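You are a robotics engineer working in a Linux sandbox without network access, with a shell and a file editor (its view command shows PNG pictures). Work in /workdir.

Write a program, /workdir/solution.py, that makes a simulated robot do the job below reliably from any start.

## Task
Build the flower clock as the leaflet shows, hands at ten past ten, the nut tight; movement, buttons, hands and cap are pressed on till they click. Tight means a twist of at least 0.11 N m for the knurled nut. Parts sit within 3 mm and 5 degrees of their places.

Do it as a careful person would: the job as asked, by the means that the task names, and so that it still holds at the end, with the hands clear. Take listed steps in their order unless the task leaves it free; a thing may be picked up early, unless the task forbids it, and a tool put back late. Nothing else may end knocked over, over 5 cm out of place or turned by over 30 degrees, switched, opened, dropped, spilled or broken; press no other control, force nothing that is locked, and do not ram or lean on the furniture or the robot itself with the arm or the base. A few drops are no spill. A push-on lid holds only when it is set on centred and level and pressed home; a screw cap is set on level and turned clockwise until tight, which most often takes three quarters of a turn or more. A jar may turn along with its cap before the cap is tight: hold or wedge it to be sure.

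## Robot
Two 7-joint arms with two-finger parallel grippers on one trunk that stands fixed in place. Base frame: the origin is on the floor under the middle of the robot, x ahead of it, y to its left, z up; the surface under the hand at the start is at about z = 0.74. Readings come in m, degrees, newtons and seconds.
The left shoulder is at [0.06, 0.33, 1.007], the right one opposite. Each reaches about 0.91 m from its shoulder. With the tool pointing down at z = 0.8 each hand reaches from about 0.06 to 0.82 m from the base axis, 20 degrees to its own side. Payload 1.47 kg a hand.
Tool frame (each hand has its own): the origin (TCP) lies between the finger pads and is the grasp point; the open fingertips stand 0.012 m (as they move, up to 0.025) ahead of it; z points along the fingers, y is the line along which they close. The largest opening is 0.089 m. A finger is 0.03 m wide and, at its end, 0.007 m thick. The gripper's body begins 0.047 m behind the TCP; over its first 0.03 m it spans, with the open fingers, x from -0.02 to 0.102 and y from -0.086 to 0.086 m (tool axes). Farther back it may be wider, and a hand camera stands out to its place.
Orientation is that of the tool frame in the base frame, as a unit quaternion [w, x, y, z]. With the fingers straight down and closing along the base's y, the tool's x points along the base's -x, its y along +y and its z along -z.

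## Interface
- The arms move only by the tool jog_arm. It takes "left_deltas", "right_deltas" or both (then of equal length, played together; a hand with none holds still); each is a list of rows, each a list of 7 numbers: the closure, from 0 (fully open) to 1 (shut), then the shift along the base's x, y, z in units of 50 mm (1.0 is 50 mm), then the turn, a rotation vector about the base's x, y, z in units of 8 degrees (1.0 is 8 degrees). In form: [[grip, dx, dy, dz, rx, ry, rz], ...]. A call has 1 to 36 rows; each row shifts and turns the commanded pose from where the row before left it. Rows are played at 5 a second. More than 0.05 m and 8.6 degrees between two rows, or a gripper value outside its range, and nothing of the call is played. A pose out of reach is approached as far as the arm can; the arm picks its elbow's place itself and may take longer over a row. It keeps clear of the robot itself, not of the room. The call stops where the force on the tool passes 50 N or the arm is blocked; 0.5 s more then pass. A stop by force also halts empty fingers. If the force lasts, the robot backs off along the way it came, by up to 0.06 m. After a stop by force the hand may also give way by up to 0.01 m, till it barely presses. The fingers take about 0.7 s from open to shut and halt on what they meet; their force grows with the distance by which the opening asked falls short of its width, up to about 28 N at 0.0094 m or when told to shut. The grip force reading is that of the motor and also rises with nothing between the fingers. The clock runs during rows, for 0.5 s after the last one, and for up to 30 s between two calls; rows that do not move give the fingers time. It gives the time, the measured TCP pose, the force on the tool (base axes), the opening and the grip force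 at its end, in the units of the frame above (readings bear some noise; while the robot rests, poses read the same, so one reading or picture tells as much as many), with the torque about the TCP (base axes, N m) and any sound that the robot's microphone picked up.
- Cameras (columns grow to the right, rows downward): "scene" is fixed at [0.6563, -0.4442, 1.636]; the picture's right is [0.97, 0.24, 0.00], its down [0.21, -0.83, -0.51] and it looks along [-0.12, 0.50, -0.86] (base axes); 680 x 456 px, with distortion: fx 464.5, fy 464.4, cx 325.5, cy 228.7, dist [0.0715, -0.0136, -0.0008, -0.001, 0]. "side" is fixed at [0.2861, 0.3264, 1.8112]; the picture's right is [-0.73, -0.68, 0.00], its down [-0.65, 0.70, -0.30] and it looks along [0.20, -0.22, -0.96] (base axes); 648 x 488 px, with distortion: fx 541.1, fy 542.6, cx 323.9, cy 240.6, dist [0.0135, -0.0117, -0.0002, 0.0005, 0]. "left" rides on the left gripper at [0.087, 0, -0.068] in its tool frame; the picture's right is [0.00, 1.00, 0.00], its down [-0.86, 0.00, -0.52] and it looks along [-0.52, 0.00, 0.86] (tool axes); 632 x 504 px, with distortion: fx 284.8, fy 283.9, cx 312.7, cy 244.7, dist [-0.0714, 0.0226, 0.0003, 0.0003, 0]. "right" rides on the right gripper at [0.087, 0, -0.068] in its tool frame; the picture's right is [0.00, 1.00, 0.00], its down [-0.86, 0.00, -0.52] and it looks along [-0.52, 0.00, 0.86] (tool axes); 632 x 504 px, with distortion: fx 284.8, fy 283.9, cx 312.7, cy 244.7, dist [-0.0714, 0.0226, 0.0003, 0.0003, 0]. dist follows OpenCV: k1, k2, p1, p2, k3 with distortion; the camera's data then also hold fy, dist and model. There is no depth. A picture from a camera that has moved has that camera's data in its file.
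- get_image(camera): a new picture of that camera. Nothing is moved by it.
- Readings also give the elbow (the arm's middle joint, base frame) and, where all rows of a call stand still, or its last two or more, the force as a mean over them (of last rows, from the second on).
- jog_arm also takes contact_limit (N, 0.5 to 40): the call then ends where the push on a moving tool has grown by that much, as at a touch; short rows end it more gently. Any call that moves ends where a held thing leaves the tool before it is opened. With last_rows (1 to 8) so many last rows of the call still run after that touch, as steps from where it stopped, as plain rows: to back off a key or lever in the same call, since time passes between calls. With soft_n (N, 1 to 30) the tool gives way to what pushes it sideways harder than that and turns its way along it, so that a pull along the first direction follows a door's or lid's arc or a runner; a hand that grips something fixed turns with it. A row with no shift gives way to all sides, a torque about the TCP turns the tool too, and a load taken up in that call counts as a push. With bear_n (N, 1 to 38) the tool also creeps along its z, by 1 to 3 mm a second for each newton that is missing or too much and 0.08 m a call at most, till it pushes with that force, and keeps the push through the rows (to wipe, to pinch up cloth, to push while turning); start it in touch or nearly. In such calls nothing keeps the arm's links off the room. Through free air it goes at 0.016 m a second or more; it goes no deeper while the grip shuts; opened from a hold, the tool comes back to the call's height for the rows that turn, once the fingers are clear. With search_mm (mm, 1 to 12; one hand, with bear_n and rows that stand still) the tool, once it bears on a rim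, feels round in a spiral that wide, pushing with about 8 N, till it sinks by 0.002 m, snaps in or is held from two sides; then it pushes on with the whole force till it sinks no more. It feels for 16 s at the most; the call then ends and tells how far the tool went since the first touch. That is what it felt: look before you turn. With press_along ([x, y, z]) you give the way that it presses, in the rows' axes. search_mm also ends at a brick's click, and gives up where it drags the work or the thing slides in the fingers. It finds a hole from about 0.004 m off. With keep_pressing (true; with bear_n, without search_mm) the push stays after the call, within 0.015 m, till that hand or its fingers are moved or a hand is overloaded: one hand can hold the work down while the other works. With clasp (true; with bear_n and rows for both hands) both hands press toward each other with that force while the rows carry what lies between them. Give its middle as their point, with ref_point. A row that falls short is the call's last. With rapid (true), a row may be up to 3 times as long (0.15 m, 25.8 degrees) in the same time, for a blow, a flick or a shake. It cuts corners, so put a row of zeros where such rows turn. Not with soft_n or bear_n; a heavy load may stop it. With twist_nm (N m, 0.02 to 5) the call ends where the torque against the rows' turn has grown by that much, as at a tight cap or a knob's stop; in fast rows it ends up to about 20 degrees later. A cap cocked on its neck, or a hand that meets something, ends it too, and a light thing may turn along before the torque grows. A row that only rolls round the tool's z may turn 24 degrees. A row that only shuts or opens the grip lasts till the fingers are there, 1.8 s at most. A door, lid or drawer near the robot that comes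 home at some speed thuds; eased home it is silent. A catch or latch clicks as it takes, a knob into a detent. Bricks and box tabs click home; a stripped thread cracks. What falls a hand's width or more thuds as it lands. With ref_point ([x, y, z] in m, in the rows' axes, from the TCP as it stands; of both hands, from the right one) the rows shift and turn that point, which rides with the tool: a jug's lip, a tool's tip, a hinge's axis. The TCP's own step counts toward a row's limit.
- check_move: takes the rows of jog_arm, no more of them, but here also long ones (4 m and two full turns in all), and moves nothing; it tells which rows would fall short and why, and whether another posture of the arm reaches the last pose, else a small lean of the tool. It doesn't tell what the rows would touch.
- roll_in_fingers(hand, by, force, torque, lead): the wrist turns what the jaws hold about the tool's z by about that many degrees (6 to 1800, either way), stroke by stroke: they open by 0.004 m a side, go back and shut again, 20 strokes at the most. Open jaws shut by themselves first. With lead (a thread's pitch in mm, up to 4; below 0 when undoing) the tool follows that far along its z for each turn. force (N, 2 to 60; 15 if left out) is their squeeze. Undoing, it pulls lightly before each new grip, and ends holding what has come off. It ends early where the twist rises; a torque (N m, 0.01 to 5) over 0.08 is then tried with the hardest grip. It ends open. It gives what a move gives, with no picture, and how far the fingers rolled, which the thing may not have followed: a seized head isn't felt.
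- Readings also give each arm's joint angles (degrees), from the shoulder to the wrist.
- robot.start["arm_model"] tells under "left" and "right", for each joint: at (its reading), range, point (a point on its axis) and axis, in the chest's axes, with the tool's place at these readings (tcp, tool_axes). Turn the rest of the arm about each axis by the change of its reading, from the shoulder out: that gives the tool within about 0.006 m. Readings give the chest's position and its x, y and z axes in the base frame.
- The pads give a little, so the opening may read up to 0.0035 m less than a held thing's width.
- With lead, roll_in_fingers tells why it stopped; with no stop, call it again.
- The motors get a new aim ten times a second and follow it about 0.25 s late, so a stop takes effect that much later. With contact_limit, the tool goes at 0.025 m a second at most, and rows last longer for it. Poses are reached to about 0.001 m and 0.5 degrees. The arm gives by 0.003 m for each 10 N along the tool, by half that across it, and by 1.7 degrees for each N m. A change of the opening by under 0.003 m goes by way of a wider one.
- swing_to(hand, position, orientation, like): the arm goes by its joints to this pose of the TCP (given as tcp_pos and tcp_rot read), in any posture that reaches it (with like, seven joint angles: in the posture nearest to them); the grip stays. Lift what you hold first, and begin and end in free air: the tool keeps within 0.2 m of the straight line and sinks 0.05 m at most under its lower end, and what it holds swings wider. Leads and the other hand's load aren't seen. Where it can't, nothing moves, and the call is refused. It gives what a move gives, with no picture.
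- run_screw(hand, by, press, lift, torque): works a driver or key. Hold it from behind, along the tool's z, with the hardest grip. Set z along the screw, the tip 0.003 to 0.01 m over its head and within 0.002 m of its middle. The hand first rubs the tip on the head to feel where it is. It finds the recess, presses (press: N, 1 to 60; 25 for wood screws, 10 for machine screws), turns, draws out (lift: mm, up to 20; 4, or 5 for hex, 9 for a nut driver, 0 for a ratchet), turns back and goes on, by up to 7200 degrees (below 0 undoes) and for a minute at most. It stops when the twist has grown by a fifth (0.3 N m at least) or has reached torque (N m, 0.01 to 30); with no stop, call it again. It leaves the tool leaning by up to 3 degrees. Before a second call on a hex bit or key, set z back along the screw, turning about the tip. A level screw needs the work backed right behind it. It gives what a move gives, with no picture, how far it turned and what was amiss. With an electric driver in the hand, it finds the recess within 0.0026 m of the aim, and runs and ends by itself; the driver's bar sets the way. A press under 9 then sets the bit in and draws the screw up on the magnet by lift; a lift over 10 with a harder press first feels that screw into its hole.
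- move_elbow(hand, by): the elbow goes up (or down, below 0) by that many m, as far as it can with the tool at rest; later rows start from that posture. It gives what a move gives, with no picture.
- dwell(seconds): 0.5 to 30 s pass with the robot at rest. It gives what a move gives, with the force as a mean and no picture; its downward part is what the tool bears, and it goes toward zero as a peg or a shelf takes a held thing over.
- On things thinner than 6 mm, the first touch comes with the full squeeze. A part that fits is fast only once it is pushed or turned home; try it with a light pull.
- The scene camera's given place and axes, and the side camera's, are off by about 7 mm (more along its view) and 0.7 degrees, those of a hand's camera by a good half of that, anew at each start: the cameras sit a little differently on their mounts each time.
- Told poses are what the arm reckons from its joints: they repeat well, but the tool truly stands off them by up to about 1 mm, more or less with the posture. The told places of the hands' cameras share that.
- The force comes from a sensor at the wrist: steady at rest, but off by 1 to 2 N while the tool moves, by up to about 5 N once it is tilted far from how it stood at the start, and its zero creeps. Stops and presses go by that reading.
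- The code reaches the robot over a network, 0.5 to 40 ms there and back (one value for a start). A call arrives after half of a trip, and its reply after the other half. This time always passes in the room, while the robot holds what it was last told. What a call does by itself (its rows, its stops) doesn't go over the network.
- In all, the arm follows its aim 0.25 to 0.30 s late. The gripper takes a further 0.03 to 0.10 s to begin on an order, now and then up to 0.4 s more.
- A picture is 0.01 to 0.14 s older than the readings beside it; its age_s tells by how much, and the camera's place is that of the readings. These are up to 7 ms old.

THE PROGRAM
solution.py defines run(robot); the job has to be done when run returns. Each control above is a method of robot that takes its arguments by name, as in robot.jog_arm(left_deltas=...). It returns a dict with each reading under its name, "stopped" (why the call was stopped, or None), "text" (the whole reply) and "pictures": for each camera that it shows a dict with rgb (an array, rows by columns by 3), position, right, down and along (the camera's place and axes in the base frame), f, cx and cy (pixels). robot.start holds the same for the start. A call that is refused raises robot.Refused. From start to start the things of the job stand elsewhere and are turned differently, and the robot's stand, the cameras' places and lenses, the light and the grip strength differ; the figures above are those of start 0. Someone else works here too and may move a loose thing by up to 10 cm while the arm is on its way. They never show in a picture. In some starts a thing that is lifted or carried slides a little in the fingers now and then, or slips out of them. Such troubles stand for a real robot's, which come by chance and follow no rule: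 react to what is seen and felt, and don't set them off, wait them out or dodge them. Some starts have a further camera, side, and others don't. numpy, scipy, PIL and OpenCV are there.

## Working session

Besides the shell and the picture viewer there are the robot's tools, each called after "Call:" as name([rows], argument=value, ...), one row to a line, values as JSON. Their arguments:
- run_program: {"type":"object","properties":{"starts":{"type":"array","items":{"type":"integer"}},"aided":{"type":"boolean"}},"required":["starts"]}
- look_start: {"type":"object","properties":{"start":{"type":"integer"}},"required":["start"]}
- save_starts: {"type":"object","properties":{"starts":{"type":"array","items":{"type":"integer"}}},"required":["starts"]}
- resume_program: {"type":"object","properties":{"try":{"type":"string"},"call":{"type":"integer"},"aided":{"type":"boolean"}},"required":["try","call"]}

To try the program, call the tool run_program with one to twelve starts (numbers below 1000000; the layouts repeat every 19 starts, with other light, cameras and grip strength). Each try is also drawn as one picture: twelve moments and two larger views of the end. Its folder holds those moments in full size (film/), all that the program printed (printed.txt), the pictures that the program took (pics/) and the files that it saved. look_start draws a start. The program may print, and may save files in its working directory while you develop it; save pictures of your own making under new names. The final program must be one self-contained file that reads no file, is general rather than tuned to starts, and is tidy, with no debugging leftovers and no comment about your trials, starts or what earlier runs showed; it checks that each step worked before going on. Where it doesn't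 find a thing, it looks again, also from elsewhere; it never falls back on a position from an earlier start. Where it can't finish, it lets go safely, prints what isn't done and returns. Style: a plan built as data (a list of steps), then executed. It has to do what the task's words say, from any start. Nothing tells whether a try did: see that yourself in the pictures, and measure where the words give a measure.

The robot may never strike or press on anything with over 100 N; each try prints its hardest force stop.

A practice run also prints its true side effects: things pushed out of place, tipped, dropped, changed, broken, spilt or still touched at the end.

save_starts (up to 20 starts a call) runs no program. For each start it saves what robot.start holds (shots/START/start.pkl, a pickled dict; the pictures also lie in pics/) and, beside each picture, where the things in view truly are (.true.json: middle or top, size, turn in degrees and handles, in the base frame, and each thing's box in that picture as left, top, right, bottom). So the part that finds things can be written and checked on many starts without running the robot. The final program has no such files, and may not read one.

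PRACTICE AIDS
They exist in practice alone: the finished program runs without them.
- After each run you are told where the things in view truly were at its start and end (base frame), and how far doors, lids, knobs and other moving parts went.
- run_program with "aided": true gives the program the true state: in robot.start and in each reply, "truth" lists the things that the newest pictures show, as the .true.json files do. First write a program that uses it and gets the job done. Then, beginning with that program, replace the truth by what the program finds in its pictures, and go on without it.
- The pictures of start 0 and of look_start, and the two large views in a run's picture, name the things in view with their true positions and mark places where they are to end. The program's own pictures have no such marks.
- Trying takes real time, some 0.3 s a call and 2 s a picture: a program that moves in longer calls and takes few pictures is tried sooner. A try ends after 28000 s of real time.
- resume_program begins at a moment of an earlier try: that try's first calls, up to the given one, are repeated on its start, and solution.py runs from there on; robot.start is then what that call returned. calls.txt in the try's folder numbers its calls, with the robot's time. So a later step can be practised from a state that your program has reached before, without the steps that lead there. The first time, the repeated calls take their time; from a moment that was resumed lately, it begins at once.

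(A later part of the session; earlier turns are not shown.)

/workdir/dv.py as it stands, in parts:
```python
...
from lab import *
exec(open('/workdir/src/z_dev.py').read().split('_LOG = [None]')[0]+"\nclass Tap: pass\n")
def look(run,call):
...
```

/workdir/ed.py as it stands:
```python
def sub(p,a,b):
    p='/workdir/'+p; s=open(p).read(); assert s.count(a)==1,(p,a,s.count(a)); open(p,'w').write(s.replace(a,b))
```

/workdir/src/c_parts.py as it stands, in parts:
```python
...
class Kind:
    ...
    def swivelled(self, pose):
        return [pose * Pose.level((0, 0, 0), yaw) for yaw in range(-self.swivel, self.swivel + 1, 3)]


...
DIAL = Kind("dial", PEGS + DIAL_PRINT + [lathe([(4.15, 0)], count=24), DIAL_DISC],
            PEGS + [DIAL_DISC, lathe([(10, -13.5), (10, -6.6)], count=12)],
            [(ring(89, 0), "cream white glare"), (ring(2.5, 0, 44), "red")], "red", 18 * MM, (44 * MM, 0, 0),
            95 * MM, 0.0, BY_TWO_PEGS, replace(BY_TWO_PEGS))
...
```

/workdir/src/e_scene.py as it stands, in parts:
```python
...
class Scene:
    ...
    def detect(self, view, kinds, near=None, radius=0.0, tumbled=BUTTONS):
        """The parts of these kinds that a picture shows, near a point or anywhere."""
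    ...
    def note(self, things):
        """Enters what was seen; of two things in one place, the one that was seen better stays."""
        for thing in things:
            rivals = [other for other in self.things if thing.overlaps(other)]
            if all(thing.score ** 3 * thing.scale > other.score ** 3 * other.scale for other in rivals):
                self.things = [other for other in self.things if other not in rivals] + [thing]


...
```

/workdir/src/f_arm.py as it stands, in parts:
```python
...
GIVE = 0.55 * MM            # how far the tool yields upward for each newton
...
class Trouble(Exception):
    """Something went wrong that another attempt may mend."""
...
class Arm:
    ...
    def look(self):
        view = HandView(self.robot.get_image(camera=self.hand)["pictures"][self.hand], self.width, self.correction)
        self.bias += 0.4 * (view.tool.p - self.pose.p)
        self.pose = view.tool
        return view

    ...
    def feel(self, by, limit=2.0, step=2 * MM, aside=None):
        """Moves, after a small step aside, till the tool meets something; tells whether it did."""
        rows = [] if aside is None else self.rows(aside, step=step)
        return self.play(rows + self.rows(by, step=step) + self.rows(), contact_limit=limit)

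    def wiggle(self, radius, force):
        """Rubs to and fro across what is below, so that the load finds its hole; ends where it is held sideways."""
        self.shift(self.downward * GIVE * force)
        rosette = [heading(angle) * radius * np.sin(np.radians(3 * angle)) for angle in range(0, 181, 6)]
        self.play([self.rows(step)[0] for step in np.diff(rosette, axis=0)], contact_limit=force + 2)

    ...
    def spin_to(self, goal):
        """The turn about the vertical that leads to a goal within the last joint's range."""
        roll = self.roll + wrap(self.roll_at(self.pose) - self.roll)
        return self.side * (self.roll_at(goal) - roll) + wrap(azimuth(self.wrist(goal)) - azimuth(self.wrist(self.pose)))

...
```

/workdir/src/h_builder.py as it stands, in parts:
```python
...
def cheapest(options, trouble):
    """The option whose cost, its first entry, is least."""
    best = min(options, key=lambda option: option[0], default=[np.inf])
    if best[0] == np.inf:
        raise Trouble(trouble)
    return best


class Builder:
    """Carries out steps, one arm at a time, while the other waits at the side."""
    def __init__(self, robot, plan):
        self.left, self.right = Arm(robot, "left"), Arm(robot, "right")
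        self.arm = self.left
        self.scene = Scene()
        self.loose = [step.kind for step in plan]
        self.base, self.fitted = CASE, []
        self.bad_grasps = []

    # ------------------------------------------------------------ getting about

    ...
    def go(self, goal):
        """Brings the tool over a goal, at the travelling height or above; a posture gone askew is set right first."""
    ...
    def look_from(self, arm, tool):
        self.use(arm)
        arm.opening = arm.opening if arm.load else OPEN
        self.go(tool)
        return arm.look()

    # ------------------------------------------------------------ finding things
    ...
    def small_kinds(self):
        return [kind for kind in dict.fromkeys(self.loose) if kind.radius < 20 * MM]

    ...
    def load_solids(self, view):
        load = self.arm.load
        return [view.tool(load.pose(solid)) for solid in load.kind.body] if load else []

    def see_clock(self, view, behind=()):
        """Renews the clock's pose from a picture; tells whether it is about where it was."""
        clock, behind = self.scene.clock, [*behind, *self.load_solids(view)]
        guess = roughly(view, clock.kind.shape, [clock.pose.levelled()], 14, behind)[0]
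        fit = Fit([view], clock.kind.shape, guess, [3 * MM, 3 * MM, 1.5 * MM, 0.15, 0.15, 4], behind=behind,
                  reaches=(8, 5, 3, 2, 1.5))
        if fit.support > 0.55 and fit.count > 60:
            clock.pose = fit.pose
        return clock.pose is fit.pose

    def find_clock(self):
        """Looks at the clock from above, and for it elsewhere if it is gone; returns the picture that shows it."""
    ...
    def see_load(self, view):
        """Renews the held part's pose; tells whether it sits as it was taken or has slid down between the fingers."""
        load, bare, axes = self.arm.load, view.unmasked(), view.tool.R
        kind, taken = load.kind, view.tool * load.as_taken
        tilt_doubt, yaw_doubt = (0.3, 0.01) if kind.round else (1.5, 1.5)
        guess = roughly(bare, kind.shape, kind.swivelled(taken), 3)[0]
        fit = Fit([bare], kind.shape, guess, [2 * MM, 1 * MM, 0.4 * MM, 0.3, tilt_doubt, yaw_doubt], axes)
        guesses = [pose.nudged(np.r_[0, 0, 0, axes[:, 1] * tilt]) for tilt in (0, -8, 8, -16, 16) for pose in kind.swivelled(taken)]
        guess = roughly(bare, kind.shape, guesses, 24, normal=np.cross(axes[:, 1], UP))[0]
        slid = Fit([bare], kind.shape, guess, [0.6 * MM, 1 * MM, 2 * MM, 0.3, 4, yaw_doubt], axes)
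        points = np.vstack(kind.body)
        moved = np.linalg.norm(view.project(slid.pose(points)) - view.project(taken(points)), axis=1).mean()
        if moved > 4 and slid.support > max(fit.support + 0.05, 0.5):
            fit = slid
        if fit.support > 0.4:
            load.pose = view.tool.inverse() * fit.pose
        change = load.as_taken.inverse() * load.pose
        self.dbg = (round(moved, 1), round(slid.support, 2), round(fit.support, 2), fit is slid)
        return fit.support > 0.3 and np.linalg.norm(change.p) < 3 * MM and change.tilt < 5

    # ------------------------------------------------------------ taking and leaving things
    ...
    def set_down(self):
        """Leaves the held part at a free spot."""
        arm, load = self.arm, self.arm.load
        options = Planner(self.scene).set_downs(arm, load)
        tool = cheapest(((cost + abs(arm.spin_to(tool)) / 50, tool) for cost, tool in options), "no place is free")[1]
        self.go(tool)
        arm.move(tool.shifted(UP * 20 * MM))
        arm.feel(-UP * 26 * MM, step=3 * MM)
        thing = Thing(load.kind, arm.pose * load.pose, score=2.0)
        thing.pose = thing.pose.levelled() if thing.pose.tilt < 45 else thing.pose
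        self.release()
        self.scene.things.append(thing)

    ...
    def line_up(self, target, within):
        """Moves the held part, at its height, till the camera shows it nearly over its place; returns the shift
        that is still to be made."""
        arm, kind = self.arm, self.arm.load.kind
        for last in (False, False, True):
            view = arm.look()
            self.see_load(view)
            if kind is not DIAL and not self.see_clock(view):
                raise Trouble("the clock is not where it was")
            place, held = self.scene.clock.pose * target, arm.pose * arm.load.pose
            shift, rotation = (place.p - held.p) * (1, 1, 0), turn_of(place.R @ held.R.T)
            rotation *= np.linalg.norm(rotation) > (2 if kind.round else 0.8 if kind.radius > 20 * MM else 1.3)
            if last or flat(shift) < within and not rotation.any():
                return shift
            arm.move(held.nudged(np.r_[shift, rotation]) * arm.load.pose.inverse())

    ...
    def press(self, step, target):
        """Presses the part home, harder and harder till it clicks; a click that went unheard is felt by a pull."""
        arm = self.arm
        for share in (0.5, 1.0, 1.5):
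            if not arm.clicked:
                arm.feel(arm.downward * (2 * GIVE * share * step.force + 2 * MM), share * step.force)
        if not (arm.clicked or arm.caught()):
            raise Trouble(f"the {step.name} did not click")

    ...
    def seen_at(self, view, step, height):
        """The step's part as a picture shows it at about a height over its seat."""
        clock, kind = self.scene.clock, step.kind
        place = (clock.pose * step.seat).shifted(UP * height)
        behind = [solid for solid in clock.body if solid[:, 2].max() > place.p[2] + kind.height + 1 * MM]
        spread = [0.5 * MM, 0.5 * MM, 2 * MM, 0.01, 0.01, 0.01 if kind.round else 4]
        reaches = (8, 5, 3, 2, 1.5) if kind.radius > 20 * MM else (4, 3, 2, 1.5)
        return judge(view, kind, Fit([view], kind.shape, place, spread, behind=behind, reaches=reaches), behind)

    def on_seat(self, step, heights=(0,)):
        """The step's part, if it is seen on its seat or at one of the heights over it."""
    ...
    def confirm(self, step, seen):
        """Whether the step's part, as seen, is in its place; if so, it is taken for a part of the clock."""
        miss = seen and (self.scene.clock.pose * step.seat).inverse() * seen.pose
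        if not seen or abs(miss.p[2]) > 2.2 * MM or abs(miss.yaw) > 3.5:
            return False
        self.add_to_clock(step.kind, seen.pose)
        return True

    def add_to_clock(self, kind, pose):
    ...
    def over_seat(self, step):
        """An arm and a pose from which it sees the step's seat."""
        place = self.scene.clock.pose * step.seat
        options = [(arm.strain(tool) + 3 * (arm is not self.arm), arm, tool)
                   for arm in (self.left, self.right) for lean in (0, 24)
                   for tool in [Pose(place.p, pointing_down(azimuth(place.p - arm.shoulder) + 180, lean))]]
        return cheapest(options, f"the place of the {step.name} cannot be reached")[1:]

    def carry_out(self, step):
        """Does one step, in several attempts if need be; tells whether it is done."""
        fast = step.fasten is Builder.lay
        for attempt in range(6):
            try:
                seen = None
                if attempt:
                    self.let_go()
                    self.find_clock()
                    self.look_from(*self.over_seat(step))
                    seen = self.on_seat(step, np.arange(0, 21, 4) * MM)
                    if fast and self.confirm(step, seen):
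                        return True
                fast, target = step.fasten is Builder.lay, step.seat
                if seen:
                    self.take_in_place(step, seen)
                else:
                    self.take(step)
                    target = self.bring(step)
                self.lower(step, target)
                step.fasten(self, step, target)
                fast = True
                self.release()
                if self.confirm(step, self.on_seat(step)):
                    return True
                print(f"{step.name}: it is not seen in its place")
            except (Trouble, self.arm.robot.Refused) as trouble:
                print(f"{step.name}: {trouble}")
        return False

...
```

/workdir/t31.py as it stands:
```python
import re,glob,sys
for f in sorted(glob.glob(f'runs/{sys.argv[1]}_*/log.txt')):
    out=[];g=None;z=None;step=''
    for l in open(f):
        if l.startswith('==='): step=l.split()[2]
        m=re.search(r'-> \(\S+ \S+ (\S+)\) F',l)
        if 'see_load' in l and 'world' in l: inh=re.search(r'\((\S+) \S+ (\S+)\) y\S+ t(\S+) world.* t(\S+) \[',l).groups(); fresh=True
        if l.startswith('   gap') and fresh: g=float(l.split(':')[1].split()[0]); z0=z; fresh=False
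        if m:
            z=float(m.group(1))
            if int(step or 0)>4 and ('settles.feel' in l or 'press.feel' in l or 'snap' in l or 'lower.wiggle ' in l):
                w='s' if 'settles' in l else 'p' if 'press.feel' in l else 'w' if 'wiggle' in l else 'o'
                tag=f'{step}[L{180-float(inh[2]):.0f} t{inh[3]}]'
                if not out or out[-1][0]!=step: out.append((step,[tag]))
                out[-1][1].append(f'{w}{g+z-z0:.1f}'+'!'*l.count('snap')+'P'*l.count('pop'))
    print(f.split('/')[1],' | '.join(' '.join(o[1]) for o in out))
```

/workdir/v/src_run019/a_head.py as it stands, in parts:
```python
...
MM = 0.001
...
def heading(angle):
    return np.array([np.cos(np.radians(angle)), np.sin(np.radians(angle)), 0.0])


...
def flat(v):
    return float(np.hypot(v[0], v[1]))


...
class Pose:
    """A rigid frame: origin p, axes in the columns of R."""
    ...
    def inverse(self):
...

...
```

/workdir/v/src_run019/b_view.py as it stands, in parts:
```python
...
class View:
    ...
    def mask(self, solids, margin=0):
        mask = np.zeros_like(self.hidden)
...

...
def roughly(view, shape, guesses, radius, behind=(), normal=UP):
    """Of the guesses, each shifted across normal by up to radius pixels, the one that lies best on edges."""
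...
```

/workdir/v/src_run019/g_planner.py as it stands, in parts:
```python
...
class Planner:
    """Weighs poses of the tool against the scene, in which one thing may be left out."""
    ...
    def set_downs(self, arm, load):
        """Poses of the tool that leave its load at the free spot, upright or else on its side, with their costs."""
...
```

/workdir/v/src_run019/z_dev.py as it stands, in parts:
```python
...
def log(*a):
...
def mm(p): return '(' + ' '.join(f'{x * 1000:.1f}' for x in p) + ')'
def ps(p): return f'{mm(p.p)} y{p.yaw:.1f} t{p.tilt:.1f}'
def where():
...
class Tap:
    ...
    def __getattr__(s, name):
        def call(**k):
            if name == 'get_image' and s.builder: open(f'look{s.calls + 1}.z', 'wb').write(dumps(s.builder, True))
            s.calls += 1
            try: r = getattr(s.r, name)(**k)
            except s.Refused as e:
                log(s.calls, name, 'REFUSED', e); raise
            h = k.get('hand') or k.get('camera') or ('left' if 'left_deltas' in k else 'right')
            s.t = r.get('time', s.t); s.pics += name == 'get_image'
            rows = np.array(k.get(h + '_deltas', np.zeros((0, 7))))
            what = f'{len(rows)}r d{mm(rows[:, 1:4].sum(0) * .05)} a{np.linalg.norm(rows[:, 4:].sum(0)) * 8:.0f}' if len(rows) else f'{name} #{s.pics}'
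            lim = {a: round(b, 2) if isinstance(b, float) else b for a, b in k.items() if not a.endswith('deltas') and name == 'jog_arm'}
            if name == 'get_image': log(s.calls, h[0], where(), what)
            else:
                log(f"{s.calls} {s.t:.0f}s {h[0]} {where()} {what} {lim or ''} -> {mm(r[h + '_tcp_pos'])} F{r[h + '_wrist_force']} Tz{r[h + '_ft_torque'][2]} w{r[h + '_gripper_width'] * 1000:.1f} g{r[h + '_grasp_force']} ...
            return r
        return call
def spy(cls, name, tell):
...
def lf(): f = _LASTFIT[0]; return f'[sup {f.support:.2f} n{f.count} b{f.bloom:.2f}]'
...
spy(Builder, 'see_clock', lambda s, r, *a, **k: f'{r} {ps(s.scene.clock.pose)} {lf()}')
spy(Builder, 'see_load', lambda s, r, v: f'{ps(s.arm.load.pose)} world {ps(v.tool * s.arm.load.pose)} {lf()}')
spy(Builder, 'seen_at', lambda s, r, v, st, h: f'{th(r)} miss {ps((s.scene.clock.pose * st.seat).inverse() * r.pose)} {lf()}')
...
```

View /workdir/v/a.png

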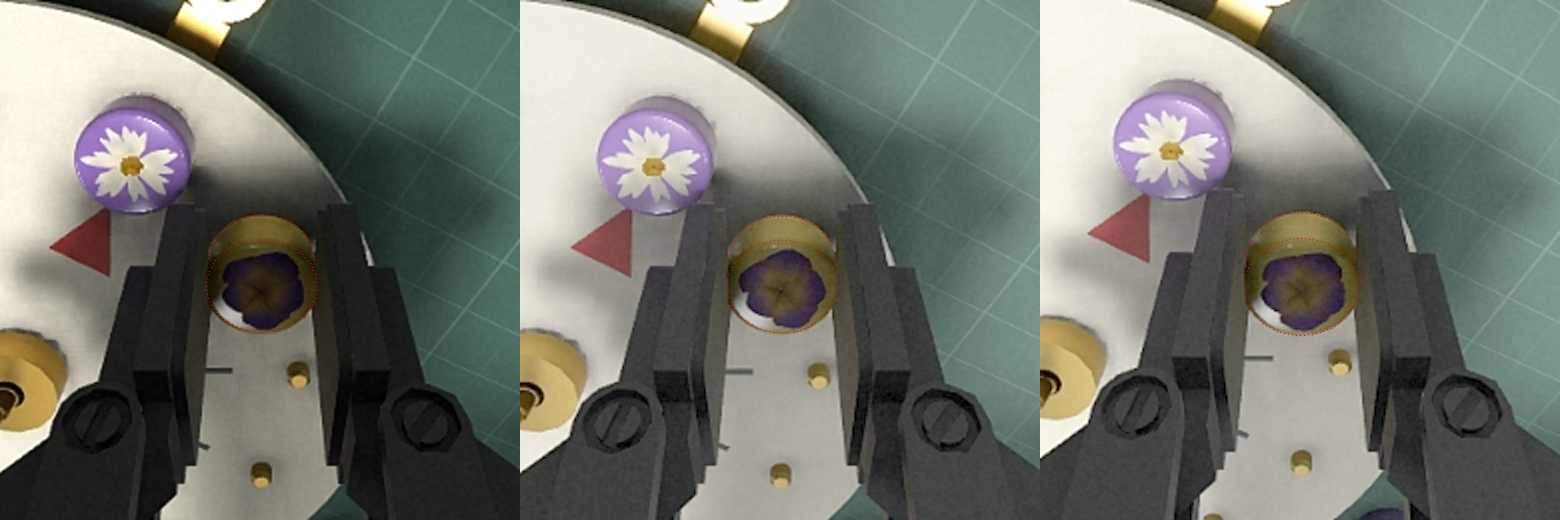

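```bash
cd /workdir; X='see_clock|swing|travel' W=150 ./L 019_start3 '^336 ' 0 16;  X='seen_at|see_clock|swing|travel|plan_grasp|inspect|grasp\.|set_down|open_to' W=150 ./L 019_start5 '=== step 7 ' 0 42; python t31.py '019' | cut -c1-200 | tail -60
```

```text
336 536s r bring.feel 8r d(0.2 -0.7 -28.8) cl2.0 -> (693.3 25.9 816.9) F[0.5,0.7,-0.7] Tz-0.02 w23.6 g28.3 q10,-10,5 
 see_load: (-0.0 0.1 28.7) y30.6 t167.9 world (698.8 27.8 789.1) y-1.0 t0.1 [sup 0.85 n124 b-0.33]
338 537s r line_up.move 2r d(-1.5 -0.5 0.0) -> (691.9 25.7 816.3) F[0.6,0.0,-0.4] w23.6 g27.5 q10,-10,5 
 see_load: (0.5 0.1 28.1) y30.6 t167.9 world (697.5 27.6 789.5) y-1.0 t0.1 [sup 0.79 n125 b-0.26]
 gap: 7.9 off (0.1 0.4 7.9)
340 540s r settles.feel 9r d(-0.1 -0.4 -12.9) cl4 -> (692.3 25.1 808.8) F[0.4,0.0,0.4] w23.6 g28.4 q10,-10,5 STOP8 
 gap: 0.3 off (0.5 -0.1 0.3)
341 541s r press.feel 5r d(-1.4 -0.8 -7.5) cl5.0 -> (692.1 24.9 808.8) F[0.5,0.0,0.8] w23.6 g28.1 q10,-11,5 STOP4 
342 543s r press.feel 8r d(-2.5 -1.4 -13.0) cl10.0 -> (692.0 24.8 808.8) F[1.5,0.7,0.6] Tz-0.04 w23.6 g27.7 q10,-10,5 STOP7 
343 545s r press.feel 11r d(-3.6 -2.0 -18.5) cl15.0 -> (691.8 24.7 808.8) F[0.1,0.0,1.1] w23.6 g27.8 q10,-10,5 STOP9 
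344 546s r press.caught.ease.shift 2r d(0.2 0.1 0.8) -> (691.8 24.7 808.8) F[0.3,0.0,0.4] w23.6 g28.0 q10,-10,5 
345 548s r press.caught 4r d(0.0 0.0 3.0) -> (692.3 24.6 811.5) F[0.4,0.2,-3.1] w23.6 g28.1 q10,-11,6 snap
346 548s r press.caught.shift 2r d(0.0 0.0 -3.0) -> (693.0 24.3 809.4) F[1.7,0.0,-1.3] w23.6 g27.6 q10,-10,6 
347 550s r release.open_to 1r d(0.0 0.0 0.0) -> (692.4 25.1 809.3) F[0.4,0.2,-0.4] w30.4 g0.1 q10,-10,6 
 seen_at: yellow button (698.1 26.0 781.7) y-1.1 t0.1 s0.83 miss (0.3 -0.1 0.2) y0.0 t0.0 [sup 0.83 n95 b-0.19]
=== step 7 pink button at 2 after call 349
 plan_grasp: pink button (458.1 -77.3 740.2) y-0.0 t0.0 s1.00: right grip (458.1 -77.3 768.1) yaw -150 lean 0 in(-0.0 0.0 27.9) ground False play 0.00
=== step 7 pink button at 2 after call 291
 see_load: (-1.7 -0.1 28.0) y0.0 t179.9 world (632.6 57.6 816.4) y15.0 t0.2 [sup 0.75 n119 b-0.16]
 gap: 34.7 off (-1.5 0.7 34.7)
300 456s l bring.feel 8r d(1.5 -0.7 -28.5) cl2.0 -> (634.2 55.2 815.5) F[0.0,0.0,0.1] w23.5 g28.1 q13,-10,47 
 see_load: (-1.1 -0.2 27.8) y0.0 t179.8 world (634.4 56.3 788.1) y15.0 t0.1 [sup 0.61 n117 b-0.15]
 gap: 6.4 off (0.4 -0.7 6.4)
302 458s l settles.feel 8r d(-0.4 0.7 -11.4) cl4 -> (634.7 56.3 811.2) F[0.2,0.0,0.8] w23.5 g28.0 q13,-11,46 STOP6 
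 gap: 1.9 off (1.1 0.2 1.9)
303 459s l press.feel 5r d(-1.5 0.7 -7.5) cl5.0 -> (634.2 56.3 811.1) F[-0.1,0.4,1.4] w23.5 g27.5 q13,-10,46 STOP4 
304 461s l press.feel 8r d(-2.6 1.2 -13.0) cl10.0 -> (634.1 56.5 811.1) F[-0.1,0.4,1.5] w23.5 g28.4 q13,-10,47 STOP6 
305 463s l press.feel 11r d(-3.7 1.7 -18.5) cl15.0 -> (634.5 56.5 811.0) F[-0.4,0.2,2.0] w23.5 g28.0 q12,-10,46 STOP8 
306 464s l press.caught.ease.shift 2r d(0.2 -0.1 1.1) -> (634.0 56.0 811.3) F[-0.1,0.2,-0.1] w23.5 g27.9 q12,-10,47 
307 466s l press.caught 4r d(0.0 0.0 3.0) -> (634.0 55.7 814.4) F[0.1,-0.1,0.0] w23.5 g28.0 q12,-10,46 
308 467s l caught 4r d(0.0 0.0 3.0) -> (633.9 55.5 817.5) F[0.2,-0.1,-0.1] w23.5 g28.1 q12,-10,46 
 see_load: (1.6 0.0 28.0) y-30.0 t179.9 world (635.4 56.7 817.3) y44.7 t0.2 [sup 0.69 n116 b-0.01]
 gap: 36.0 off (1.4 -0.1 36.0)
333 505s l bring.feel 8r d(-1.4 0.1 -29.8) cl2.0 -> (631.6 55.7 815.2) F[0.0,0.1,-0.2] w23.5 g27.7 q9,-7,44 
 see_load: (1.7 -0.6 28.0) y-30.0 t180.0 world (634.5 57.5 787.3) y44.7 t0.3 [sup 0.47 n118 b-0.21]
 gap: 5.8 off (0.4 0.8 5.8)
335 506s l settles.feel 8r d(-0.4 -0.8 -10.8) cl4 -> (631.5 54.3 814.4) F[0.1,0.4,0.7] w23.5 g28.2 q9,-7,45 STOP5 
 gap: 4.9 off (0.3 -0.6 4.9)
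336 507s l wiggle.shift 2r d(-0.3 0.2 -1.6) -> (631.6 54.8 814.0) F[-0.4,0.2,1.8] w23.5 g28.3 q9,-7,45 
337 511s l wiggle 18r d(0.0 -0.0 0.0) cl5 -> (631.6 55.2 812.4) F[0.2,-0.5,-0.2] w23.5 g27.4 q9,-7,44 
 gap: 2.9 off (0.4 0.3 2.9)
338 513s l settles.feel 5r d(0.0 0.0 -7.9) cl4 -> (631.8 54.9 811.2) F[-0.5,0.0,0.9] w23.5 g28.1 q9,-7,45 STOP4 
 gap: 1.7 off (0.6 0.0 1.7)
339 514s l press.feel 5r d(-1.5 0.7 -7.5) cl5.0 -> (631.3 55.1 811.2) F[0.3,-0.4,1.2] w23.5 g27.9 q9,-7,45 STOP4 
340 516s l press.feel 8r d(-2.6 1.2 -13.0) cl10.0 -> (631.6 54.8 811.1) F[-0.2,0.0,1.2] w23.5 g27.8 q9,-7,45 STOP6 
341 518s l press.feel 11r d(-3.7 1.8 -18.5) cl15.0 -> (631.4 54.6 809.7) F[-0.3,-0.3,0.8] w23.5 g28.1 q9,-7,45 STOP9 nap
=== step 8 blue button at 3 after call 344
 see_load: (-11.6 -0.0 27.5) y16.3 t155.9 world (597.0 46.2 816.2) y-0.3 t0.4 [sup 0.89 n107 b-0.33]
 gap: 34.5 off (0.6 2.7 34.5)
355 545s r bring.feel 8r d(-0.6 -2.7 -28.3) cl2.0 -> (596.0 44.0 817.0) F[-0.3,-0.2,-0.1] w23.5 g28.0 q-38,31,4 
 see_load: (-11.5 -0.0 27.5) y16.4 t155.7 world (596.5 43.1 788.0) y-0.3 t0.5 [sup 0.95 n107 b-0.34]
 gap: 6.3 off (0.5 -0.9 6.3)
357 547s r settles.feel 8r d(-0.5 0.9 -11.3) cl4 -> (596.0 44.9 810.8) F[0.0,-0.2,0.5] Tz-0.03 w23.5 g28.0 q-37,32,4 STOP8 ap
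=== step 9 purple button at 4 after call 360
 see_load: (4.3 -0.0 27.9) y0.0 t179.9 world (559.2 53.6 816.7) y-0.9 t0.3 [sup 0.78 n116 b0.05]
 gap: 35.0 off (-0.9 -0.4 35.0)
369 565s r bring.feel 8r d(0.9 0.4 -28.8) cl2.0 -> (556.0 55.8 815.3) F[0.0,-0.1,-0.1] w23.5 g27.7 q-44,37,18 
 see_load: (4.5 -0.0 27.6) y0.0 t179.9 world (560.5 54.8 788.2) y-0.9 t0.3 [sup 0.66 n115 b0.32]
 gap: 6.8 off (0.4 0.9 6.8)
371 567s r settles.feel 8r d(-0.4 -0.9 -11.8) cl4 -> (555.2 54.9 807.7) F[-0.2,0.2,0.0] w23.5 g27.7 q-44,37,18 STOP7 ap
019_start0 5[L0 t0.4] s1.2! | 6[L0 t0.6] s0.1! | 7[L0 t0.3] s0.2! | 8[L0 t0.4] s0.7! | 9[L0 t0.8] s-0.3! | 10[L0 t0.6] s-0.6! | 11[L0 t0.4] s-0.3! | 12[L0 t0.5] s0.3! | 13[L0 t0.4] s3.4 w1.5 s-0.3! | 
019_start2 
019_start3 5[L24 t0.1] s0.8! | 6[L12 t0.1] s1.2 p0.7 p0.6 p0.7 s1.6 p1.3 p0.8 p0.7 s7.1 w6.0 s3.2 p3.2 p3.2 p3.2 s0.4 p0.4 p0.4 p0.4 o3.1! | 7[L0 t0.3] s2.5 w1.4 s0.2! | 8[L0 t0.3] s0.0! | 9[L0 t0.3] 
019_start5 5[L0 t0.4] s-0.4! | 6[L0 t0.5] s-0.7! | 7[L0 t0.1] s2.1 p2.0 p2.0 p1.9 s5.0 w3.0 s1.8 p1.8 p1.7 p0.3! | 8[L24 t0.5] s0.1! | 9[L0 t0.3] s-0.8! | 10[L0 t0.4] s-0.7!
```

```bash
cd /workdir; for s in 0 3 5; do sed -n '/=== step 1 /,/=== step 2 /p;/=== step 3 /,/=== step 4 /p' runs/019_start$s/log.txt | grep -E 'see_load|gap|wiggle 1|close_on|inspect [0-9]|seen_at' | sed -E 's/ [0-9]\.[0-9]s:/:/; s/.*-> (rubber|brass)/\1/; s/ y-?[0-9.]* t[0-9.]*//g; s/[0-9]*r d.*-> //; s/ F\[.*\] Tz[-0-9.]*//; s/ q.*//' | cut -c1-90 | tr '\n' '|' | tr -s ' '; echo; echo; done
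```

```text
rubber washer (433.4 264.9 757.3) s0.84|51 103s l take.grasp.close_on (433.1 265.4 779.7) w26.0 g5.4| see_load: (-1.1 -0.1 22.5) world (539.3 120.6 819.0) [sup 0.88 n111 b0.09]| gap: 46.1 off (-4.1 1.2 46.1)| see_load: (-1.0 -0.1 22.4) world (544.0 119.3 791.2) [sup 0.85 n109 b-0.06]| gap: 18.2 off (0.7 0.1 18.2)| gap: 3.7 off (-0.5 -0.3 3.7)| seen_at: rubber washer (543.3 118.8 773.7) s1.00 miss (0.0 -0.5 0.7) [sup 1.00 n55 b-0.|brass washer (493.2 265.1 757.3) s1.00|88 156s l take.grasp.close_on (492.2 266.1 779.4) w21.2 g3.5| see_load: (-0.7 -0.1 23.0) world (543.4 119.8 818.8) [sup 0.92 n96 b-0.13]| gap: 36.5 off (-0.9 0.6 36.5)| see_load: (-0.9 -0.2 23.0) world (544.0 119.5 791.3) [sup 0.75 n96 b-0.14]| gap: 9.2 off (-0.1 0.4 9.2)| gap: 3.7 off (-0.1 0.4 3.7)| seen_at: brass washer (544.2 119.0 783.5) s1.00 miss (-0.1 0.1 1.1) [sup 1.00 n44 b0.07|

rubber washer (532.8 216.8 757.1) s0.85|49 98s l take.grasp.close_on (531.8 216.2 779.3) w26.0 g8.1| see_load: (-0.9 -0.1 22.7) world (640.1 68.6 818.9) [sup 0.88 n121 b0.09]| gap: 46.7 off (-2.3 -3.2 46.7)| see_load: (-0.9 -0.1 22.6) world (643.0 72.2 790.2) [sup 0.90 n120 b-0.13]| gap: 18.0 off (0.8 0.4 18.0)| gap: 3.7 off (-0.3 -0.3 3.7)| seen_at: rubber washer (642.2 71.6 773.4) s1.00 miss (-0.0 -0.3 1.2) [sup 1.00 n60 b-0.|brass washer (592.4 216.6 757.1) s0.93|86 154s l take.grasp.close_on (591.9 216.1 780.1) w22.0 g8.5| see_load: (-0.3 -0.1 23.0) world (642.1 71.9 819.5) [sup 0.95 n106 b-0.01]| gap: 38.1 off (-0.5 0.4 38.1)| see_load: (-0.3 -0.0 23.0) world (642.6 72.1 789.5) [sup 0.86 n106 b0.07]| gap: 8.0 off (0.1 0.5 8.0)| gap: 6.1 off (0.3 -0.6 6.1)|93 165s l lower.wiggle (642.0 70.6 809.7) w22.0 g8.0| gap: 5.2 off (0.3 0.4 5.2)| gap: 1.6 off (0.4 0.2 1.6)| seen_at: brass washer (642.9 71.0 781.2)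 s0.98 miss (0.2 -0.1 -0.0) [sup 0.98 n54 b-0.0|

rubber washer (483.2 266.1 756.8) s0.73|124 202s l take.grasp.close_on (481.8 265.0 778.4) w25.8 g6.1| see_load: (0.2 -0.2 20.2) world (596.4 122.3 821.8) [sup 0.81 n115 b0.02]| gap: 49.3 off (-0.1 0.5 49.3)| see_load: (0.3 -0.1 20.4) world (596.8 121.6 790.3) [sup 0.80 n113 b0.11]| gap: 18.2 off (0.8 -0.2 18.2)| gap: 15.9 off (0.1 -0.4 15.9)|131 214s l lower.wiggle (594.8 121.2 807.3) w25.8 g6.3| gap: 14.8 off (0.4 0.3 14.8)| gap: 6.3 off (0.0 0.1 6.3)| seen_at: rubber washer (595.7 121.8 772.6) s1.00 miss (0.0 0.4 0.6) [sup 1.00 n56 b-0.1|brass washer (542.8 266.0 756.8) s0.96|158 249s l take.grasp.close_on (541.9 265.1 779.8) w22.1 g8.1| see_load: (-0.3 -0.1 22.9) world (595.7 121.8 818.1) [sup 0.95 n99 b0.01]| gap: 36.5 off (-0.3 0.3 36.5)| see_load: (-1.3 -0.1 23.3) world (594.7 121.7 790.6) [sup 0.81 n97 b-0.13]| gap: 9.1 off (-1.1 0.2 9.1)| gap: 5.2 off (0.1 0.2 5.2)|165 261s l lower.wiggle (596.6 120.8 809.5) w22.1 g8.1| gap: 4.7 off (0.7 0.3 4.7)| gap: 1.6 off (0.5 0.3 1.6)| seen_at: brass washer (597.3 121.2 782.0) s0.95 miss (-0.2 -0.1 0.4) [sup 0.98 n47 b-0.|
```

```bash
cd /workdir; python - <<'E'
from ed import sub
sub('src/f_arm.py','''        rosette = [heading(angle) * radius * np.sin(np.radians(3 * angle)) for angle in range(0, 181, 6)]
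''','''        rosette = [heading(angle) * radius * np.sin(np.radians(2 * angle)) for angle in np.linspace(0, 360, 33)]
''')
H='src/h_builder.py'
sub(H,'''        return fit.support > 0.3 and np.linalg.norm(change.p) < 3 * MM and change.tilt < 5
''','''        return np.linalg.norm(change.p) < 3 * MM and change.tilt < 6
''')
sub(H,'''            self.see_load(view)
            if kind is not DIAL''','''            if not self.see_load(view) and not kind.grip.gentle:
                raise Trouble(f"the {kind.name} has slid in the fingers")
            if kind is not DIAL''')
sub(H,'''        for share in (0.5, 1.0, 1.5):
            if not arm.clicked:
                arm.feel(arm.downward * (2 * GIVE * share * step.force + 2 * MM), share * step.force)
''','''        for share, rub in [(0.5, 0), (1.0, 1.2), (1.5, 1.6), (1.5, 0)]:
            if not arm.clicked:
                arm.feel(arm.downward * (2 * GIVE * share * step.force + 2 * MM), share * step.force)
            if rub and not arm.clicked:
                arm.wiggle(rub * MM, 3)
''')
sub(H,'''        """Presses the part home, harder and harder till it clicks; a click that went unheard is felt by a pull."""''',
'''        """Presses the part home till it clicks, with a light rub in between; a click unheard is felt by a pull."""''')
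# set_down with a look
sub(H,'''        """Leaves the held part at a free spot."""
        arm, load = self.arm, self.arm.load
        options = Planner(self.scene).set_downs(arm, load)
        tool = cheapest(((cost + abs(arm.spin_to(tool)) / 50, tool) for cost, tool in options), "no place is free")[1]
        self.go(tool)
        arm.move''','''        """Leaves the held part at a spot that is seen to be free."""
        arm, load, self.offered = self.arm, self.arm.load, False
        for _ in range(3):
            planner = Planner(self.scene)
            options = ((cost + abs(arm.spin_to(tool)) / 50, tool) for cost, tool in planner.set_downs(arm, load))
            tool = cheapest(options, "no place is free")[1]
            self.go(tool)
            self.note_small_things(arm.look())
            if all(flat(thing.middle - planner.free_spot) > 40 * MM for thing in self.scene.things):
                break
        arm.move''')
sub(H,'''    def see_clock(self, view, behind=()):''','''    def note_small_things(self, view):
        view.hidden |= view.mask(self.load_solids(view), 25)
        kinds = self.small_kinds()
        self.scene.note(self.scene.detect(view, kinds, tumbled=kinds) if kinds else [])

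    def see_clock(self, view, behind=()):''')
sub(H,'''        self.bad_grasps = []
''','''        self.bad_grasps = []
        self.offered = False    # whether the present step's part may have been left on its seat
''')
sub(H,'''        self.go(tool)
        aside = self.line_up(target, 6 * MM)
''','''        self.offered = True
        self.go(tool)
        aside = self.line_up(target, 6 * MM)
''')
sub(H,'''        reaches = (8, 5, 3, 2, 1.5) if kind.radius > 20 * MM else (4, 3, 2, 1.5)
        return judge''','''        reaches = (8, 5, 3, 2, 1.5) if kind.radius > 20 * MM else (4, 3, 2, 1.5)
        place = roughly(view, kind.shape, kind.swivelled(place), 2, behind)[0] if kind.swivel else place
        return judge''')
sub(H,'''                    self.find_clock()
                    self.look_from(*self.over_seat(step))
                    seen = self.on_seat(step, np.arange(0, 21, 4) * MM)
                    if fast and self.confirm(step, seen):
                        return True
''','''                    overview = self.find_clock()
                    if self.offered:
                        self.look_from(*self.over_seat(step))
                        seen = self.on_seat(step, np.arange(0, 21, 4) * MM)
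                    if fast and self.confirm(step, seen):
                        return True
                    if not seen:
                        self.note_small_things(overview)
''')
sub(H,'''        fast = step.fasten is Builder.lay
        for attempt in range(6):''','''        fast, self.offered = False, False
        for attempt in range(8):''')
sub('src/z_dev.py',"""spy(Builder, 'see_load', lambda s, r, v: f'{ps(s.arm.load.pose)} world {ps(v.tool * s.arm.load.pose)} {lf()}')""",
"""spy(Builder, 'see_load', lambda s, r, v: f'{r} d{mm(s.arm.load.pose.p - s.arm.load.as_taken.p)} t{(s.arm.load.as_taken.inverse() * s.arm.load.pose).tilt:.1f} y{(s.arm.load.as_taken.inverse() * s.arm.load.pose).yaw:.1f} world {ps(v.tool * s.arm.load.pose)} {[float(x) for x in s.dbg]}')""")
sub('src/z_dev.py',"""            if name == 'get_image': log(s.calls, h[0], where(), what)
""","""            if name == 'get_image':
                log(s.calls, h[0], where(), what)
                if r.get('truth'):
                    s.truth = r['truth']; pickle.dump(r['truth'], open(f'truth{s.calls}.pk', 'wb'))
""")
sub('src/z_dev.py',"""q{r[h + '_joint angles'][2]:.0f},{r[h + '_joint angles'][4]:.0f},{r[h + '_joint angles'][6]:.0f}",""","""q{r[h + '_joint angles'][2]:.0f},{r[h + '_joint angles'][6]:.0f}",""")
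E
cat t31.py; python fake.py 0 2>&1 | tail -5
```

```text
import re,glob,sys
for f in sorted(glob.glob(f'runs/{sys.argv[1]}_*/log.txt')):
    out=[];g=None;z=None;step=''
    for l in open(f):
        if l.startswith('==='): step=l.split()[2]
        m=re.search(r'-> \(\S+ \S+ (\S+)\) F',l)
        if 'see_load' in l and 'world' in l: inh=re.search(r'\((\S+) \S+ (\S+)\) y\S+ t(\S+) world.* t(\S+) \[',l).groups(); fresh=True
        if l.startswith('   gap') and fresh: g=float(l.split(':')[1].split()[0]); z0=z; fresh=False
        if m:
            z=float(m.group(1))
            if int(step or 0)>4 and ('settles.feel' in l or 'press.feel' in l or 'snap' in l or 'lower.wiggle ' in l):
                w='s' if 'settles' in l else 'p' if 'press.feel' in l else 'w' if 'wiggle' in l else 'o'
                tag=f'{step}[L{180-float(inh[2]):.0f} t{inh[3]}]'
                if not out or out[-1][0]!=step: out.append((step,[tag]))
                out[-1][1].append(f'{w}{g+z-z0:.1f}'+'!'*l.count('snap')+'P'*l.count('pop'))
    print(f.split('/')[1],' | '.join(' '.join(o[1]) for o in out))
purple button at 12: the purple button at 12 did not click
purple button at 12: the purple button at 12 did not click
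Not done: purple button at 12, yellow button at 1, pink button at 2, blue button at 3, purple button at 4, yellow button at 5, pink button at 6, blue button at 7, purple button at 8, yellow button at 9, pink button at 10, blue button at 11, hour hand, minute hand, cap
sim 725s real 37s cpu 37s calls 474 pics 89 0:32 1:22 2:29 3:26 4:151 5:420!
fast 2 thread -0.08
```

```bash
cd /workdir; grep -A14 -m1 "=== step 5" /tmp/fake0/log.txt | tail -3 | cut -c1-150;  grep -E "press|settles" /tmp/fake0/log.txt | sed -n '5,12p' | cut -c1-170; sed -n '120,140p' fake.py
```

```text
   see_load 0.1s: True d(1.0 0.0 -1.1) t0.2 y-0.0 world (615.0 120.5 819.4) y-0.0 t0.2 [0.4, 1.0, 1.0, 0.0]
   see_clock 0.1s: True (543.1 120.0 781.8) y-0.1 t0.1 [sup 0.88 n406 b-0.31]
   gap 0.0s: 37.5 off (-0.1 0.6 37.5)
78 113s l lower.settles.feel 16r d(0.0 -0.0 -27.3) a0 {'contact_limit': 2.5} -> (577.7 179.8 797.9) F[0, 0, 0.4] Tz0 w77.5 g25 q0,-104 contact 
92 130s l lower.settles.feel 8r d(-0.1 -0.0 -11.5) a0 {'contact_limit': 2.0} -> (541.4 119.3 811.4) F[0, 0, 0.4] Tz0 w21.5 g5 q0,24 contact 
95 139s l lower.settles.feel 6r d(0.0 0.0 -8.5) a0 {'contact_limit': 2.0} -> (541.2 119.4 806.0) F[0, 0, 0.4] Tz0 w21.5 g5 q0,24 contact 
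129 182s l lower.settles.feel 6r d(0.0 -0.3 -7.9) a0 {'contact_limit': 2.0} -> (543.0 119.0 815.9) F[0, 0, 0.4] Tz0 w24.2 g25 q0,114 contact 
221 306s l lower.settles.feel 8r d(-0.2 0.0 -11.3) a0 {'contact_limit': 4} -> (610.4 119.2 811.5) F[0, 0, 0.4] Tz0.0 w23.3 g25 q0,23 contact ['snap']
242 326s l lower.settles.feel 6r d(-1.6 0.6 -7.2) a0 {'contact_limit': 4} -> (617.2 118.4 812.0) F[0, 0, 0.4] Tz0.0 w23.3 g25 q0,6 contact 
245 335s l lower.settles.feel 5r d(0.0 0.0 -7.2) a0 {'contact_limit': 4} -> (617.2 118.4 812.0) F[0, 0, 0.4] Tz0.0 w23.3 g25 q0,6 contact 
250 338s l lower.settles.feel 7r d(-0.0 -0.0 -10.0) a0 {'contact_limit': 4} -> (615.6 119.0 812.0) F[0, 0, 0.4] Tz0.0 w23.3 g25 q0,6 contact 
            for i in range(n):
                for j in range(n): fill(s.board(box(X[i:i+2,0]*1000+[-.3,.3],X[j:j+2,1]*1000+[-.3,.3],(lo[2]*1000,hi[2]*1000))),c)
        big(box((210,375),(-215,215),(-9,)),(240,240,240),5); big(MAT,MAT_RGB); big(RAIL,(130,150,190),4)
        for x in FIXTURES[1:]: fill(s.board(x),(140,140,140))
        def draw(t):
            k=t.kind; base=rgb(k.paint[0][1])
            for i,x in enumerate(k.shape[::-1]):
                hole=np.ptp(x[:,2])==0 and np.ptp(x[:,0])<.0095 and k is not DIAL and len(x)>10
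                if hole and t.pose.R[:,2]@(C.p-t.pose.p)<0: continue
                c=base*(.4 if hole else [.85,1.15,1.0][i%3]) if k is not DIAL else base if i==0 else rgb('red') if x is DIAL_PRINT[0] else base*.6
                if k is CASE and any(x is y for y in HANGER): c=rgb('brass')*(.5 if x is HANGER[0] else 1)
                if k is MOVEMENT: c=rgb('red') if x is HOUSING[0] else (170,170,170) if any(x is y for y in SHAFT) else np.full(3,[50,50,80][i%3])
                fill(t.pose(x),c)
            if k in BUTTONS and t.pose.R[:,2]@(C.p-t.middle)>0: fill(t.pose(k.paint[1][0]*(1.4,1.4,1)),rgb(k.paint[1][1]))
        held=a['held'] and a['held'][0]
        for t in sorted(s.things,key=lambda t:t.pose.p[2]):
            if t is not held: draw(t)
        for i,x in enumerate(both_sides(FINGER,a['w'])[::-1]): fill(a['pose'](x),np.full(3,[20,60,100][i%3]))
        if held: draw(held)
        pic['rgb']=np.clip(im+rng.normal(0,1,im.shape),0,255).astype(np.uint8); s.n=getattr(s,'n',0)+1; cv2.imwrite(f'{s.n:03d}.jpg',pic['rgb'][...,::-1])
        return dict(pictures={camera:pic})
```

```bash
cd /workdir; sed -n '/^221 /,/^250 /p' /tmp/fake0/log.txt | grep -v -E 'get_image|travel' | cut -c1-150 | head -24
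```

```text
221 306s l lower.settles.feel 8r d(-0.2 0.0 -11.3) a0 {'contact_limit': 4} -> (610.4 119.2 811.5) F[0, 0, 0.4] Tz0.0 w23.3 g25 q0,23 contact ['snap']
222 307s l release.open_to 1r d(0.0 0.0 0.0) a0  -> (610.4 119.2 811.3) F[0, 0, 0.0] Tz0.0 w30.8 g0.2 q0,23  
   see_clock 0.1s: True (543.1 120.0 781.8) y-0.0 t0.1 [sup 0.87 n458 b-0.39]
   seen_at 0.0s: purple button (616.1 120.0 785.1) y-0.0 t0.1 s0.96 miss (0.9 0.1 3.3) y0.0 t0.0 [sup 0.96 n95 b-0.07]
225 309s l let_go.open_to 1r d(0.0 0.0 0.0) a0  -> (610.4 119.2 844.7) F[0, 0, 0.0] Tz0.0 w38.8 g0.2 q0,23  
   see_clock 0.1s: True (541.3 119.2 783.1) y-0.1 t0.1 [sup 0.94 n672 b-0.44]
   see_clock 0.1s: True (543.1 119.7 781.7) y-0.1 t0.0 [sup 0.90 n633 b-0.41]
   seen_at 0.0s: purple button (616.2 119.1 784.1) y-0.1 t0.0 s0.94 miss (1.1 -0.5 2.4) y-0.0 t0.0 [sup 0.94 n99 b-0.06]
   seen_at 0.0s: purple button (616.3 119.1 784.4) y-0.1 t0.0 s0.93 miss (1.2 -0.6 2.7) y-0.0 t0.0 [sup 0.93 n99 b-0.03]
   seen_at 0.0s: purple button (614.9 119.6 791.4) y-0.1 t0.0 s0.24 miss (-0.3 0.0 9.7) y0.0 t0.0 [sup 0.38 n103 b-0.50]
   seen_at 0.0s: purple button (615.4 119.4 792.6) y-0.1 t0.0 s0.26 miss (0.2 -0.2 10.9) y-0.0 t0.0 [sup 0.37 n103 b-0.29]
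   seen_at 0.0s: purple button (615.2 119.1 796.4) y-0.1 t0.0 s0.07 miss (0.1 -0.6 14.6) y-0.0 t0.0 [sup 0.09 n106 b-0.03]
   seen_at 0.0s: purple button (615.2 120.1 801.0) y-0.1 t0.0 s0.08 miss (0.1 0.4 19.3) y-0.0 t0.0 [sup 0.13 n108 b0.17]
234 320s l take_in_place.grasp.move 2r d(-0.0 0.0 -16.8) a0  -> (617.2 118.4 826.0) F[0, 0, 0.0] Tz0.0 w35.8 g0.2 q0,6  
235 323s l take_in_place.grasp.feel 9r d(0.0 0.0 -14.0) a0 {'contact_limit': 2.0} -> (617.2 118.4 812.0) F[0, 0, 0.0] Tz0.0 w35.8 g0.2 q0,6  
236 323s l take_in_place.grasp.close_on 1r d(0.0 0.0 0.0) a0  -> (617.2 118.4 812.0) F[0, 0, 0.0] Tz0.0 w23.3 g25 q0,6  
   see_load 0.1s: True d(0.2 -0.3 0.5) t0.1 y0.0 world (616.5 119.3 783.7) y-0.1 t0.1 [1.4, 1.0, 1.0, 0.0]
   see_clock 0.1s: True (542.9 119.9 781.4) y-0.0 t0.1 [sup 0.88 n409 b-0.29]
238 324s l lower.line_up.move 2r d(-1.6 0.6 0.0) a0  -> (617.2 118.4 812.0) F[0, 0, 0.0] Tz0.0 w23.3 g25 q0,6  
   see_load 0.1s: True d(0.2 -0.3 0.4) t0.1 y0.0 world (616.5 119.3 783.7) y-0.1 t0.1 [1.4, 1.0, 1.0, 0.0]
   see_clock 0.1s: True (542.9 119.9 781.4) y-0.0 t0.1 [sup 0.88 n409 b-0.29]
240 325s l lower.line_up.move 2r d(-1.6 0.5 0.0) a0  -> (617.2 118.4 812.0) F[0, 0, 0.0] Tz0.0 w23.3 g25 q0,6  
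   see_load 0.1s: True d(0.2 -0.3 0.4) t0.1 y0.0 world (616.5 119.3 783.7) y-0.1 t0.1 [1.4, 1.0, 1.0, 0.0]
   see_clock 0.1s: True (542.9 119.9 781.4) y-0.0 t0.1 [sup 0.88 n409 b-0.30]
```

```bash
cd /workdir; python - <<'E'
from ed import sub
H='src/h_builder.py'
sub(H,'''        if not seen or abs(miss.p[2]) > 2.2 * MM or abs(miss.yaw) > 3.5:
            return False
        self.add_to_clock(step.kind, seen.pose)
''','''        if not seen or abs(miss.p[2]) > 3.8 * MM or abs(miss.yaw) > 3.5:
            return False
        self.add_to_clock(step.kind, seen.pose if step.kind is DIAL else seen.pose * Pose(-miss.p))
''')
E
python fake.py 0 2>&1 | tail -5; python fake.py 6 slip=0.01 shove=0.02 2>&1 | tail -12
```

```text
added cap
true board [0.55 0.12 0.75]
The clock is built.
sim 643s real 41s cpu 41s calls 458 pics 100 0:32 1:21 2:29 3:26 4:126 5:21 6:26 7:25 8:24 9:25 10:25 11:24 12:25 13:26 14:28 15:31 16:25 17:25 18:26 19:15
fast 16 thread -0.09
yellow button at 9: the yellow button has slid in the fingers
blue button at 11: it is not seen in its place
blue button at 11: the fingers did not close on the part
blue button at 11: the fingers did not close on the part
blue button at 11: the fingers did not close on the part
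blue button at 11: the fingers did not close on the part
blue button at 11: the fingers did not close on the part
blue button at 11: the fingers did not close on the part
blue button at 11: the fingers did not close on the part
Not done: blue button at 11, hour hand, minute hand, cap
sim 1003s real 47s cpu 48s calls 692 pics 156 0:51 1:22 2:29 3:25 4:124 5:81 6:111 7:31 8:25 9:34 10:23 11:23 12:23 13:91 14:109 15:25 16:138!
fast 13 thread -0.08
```

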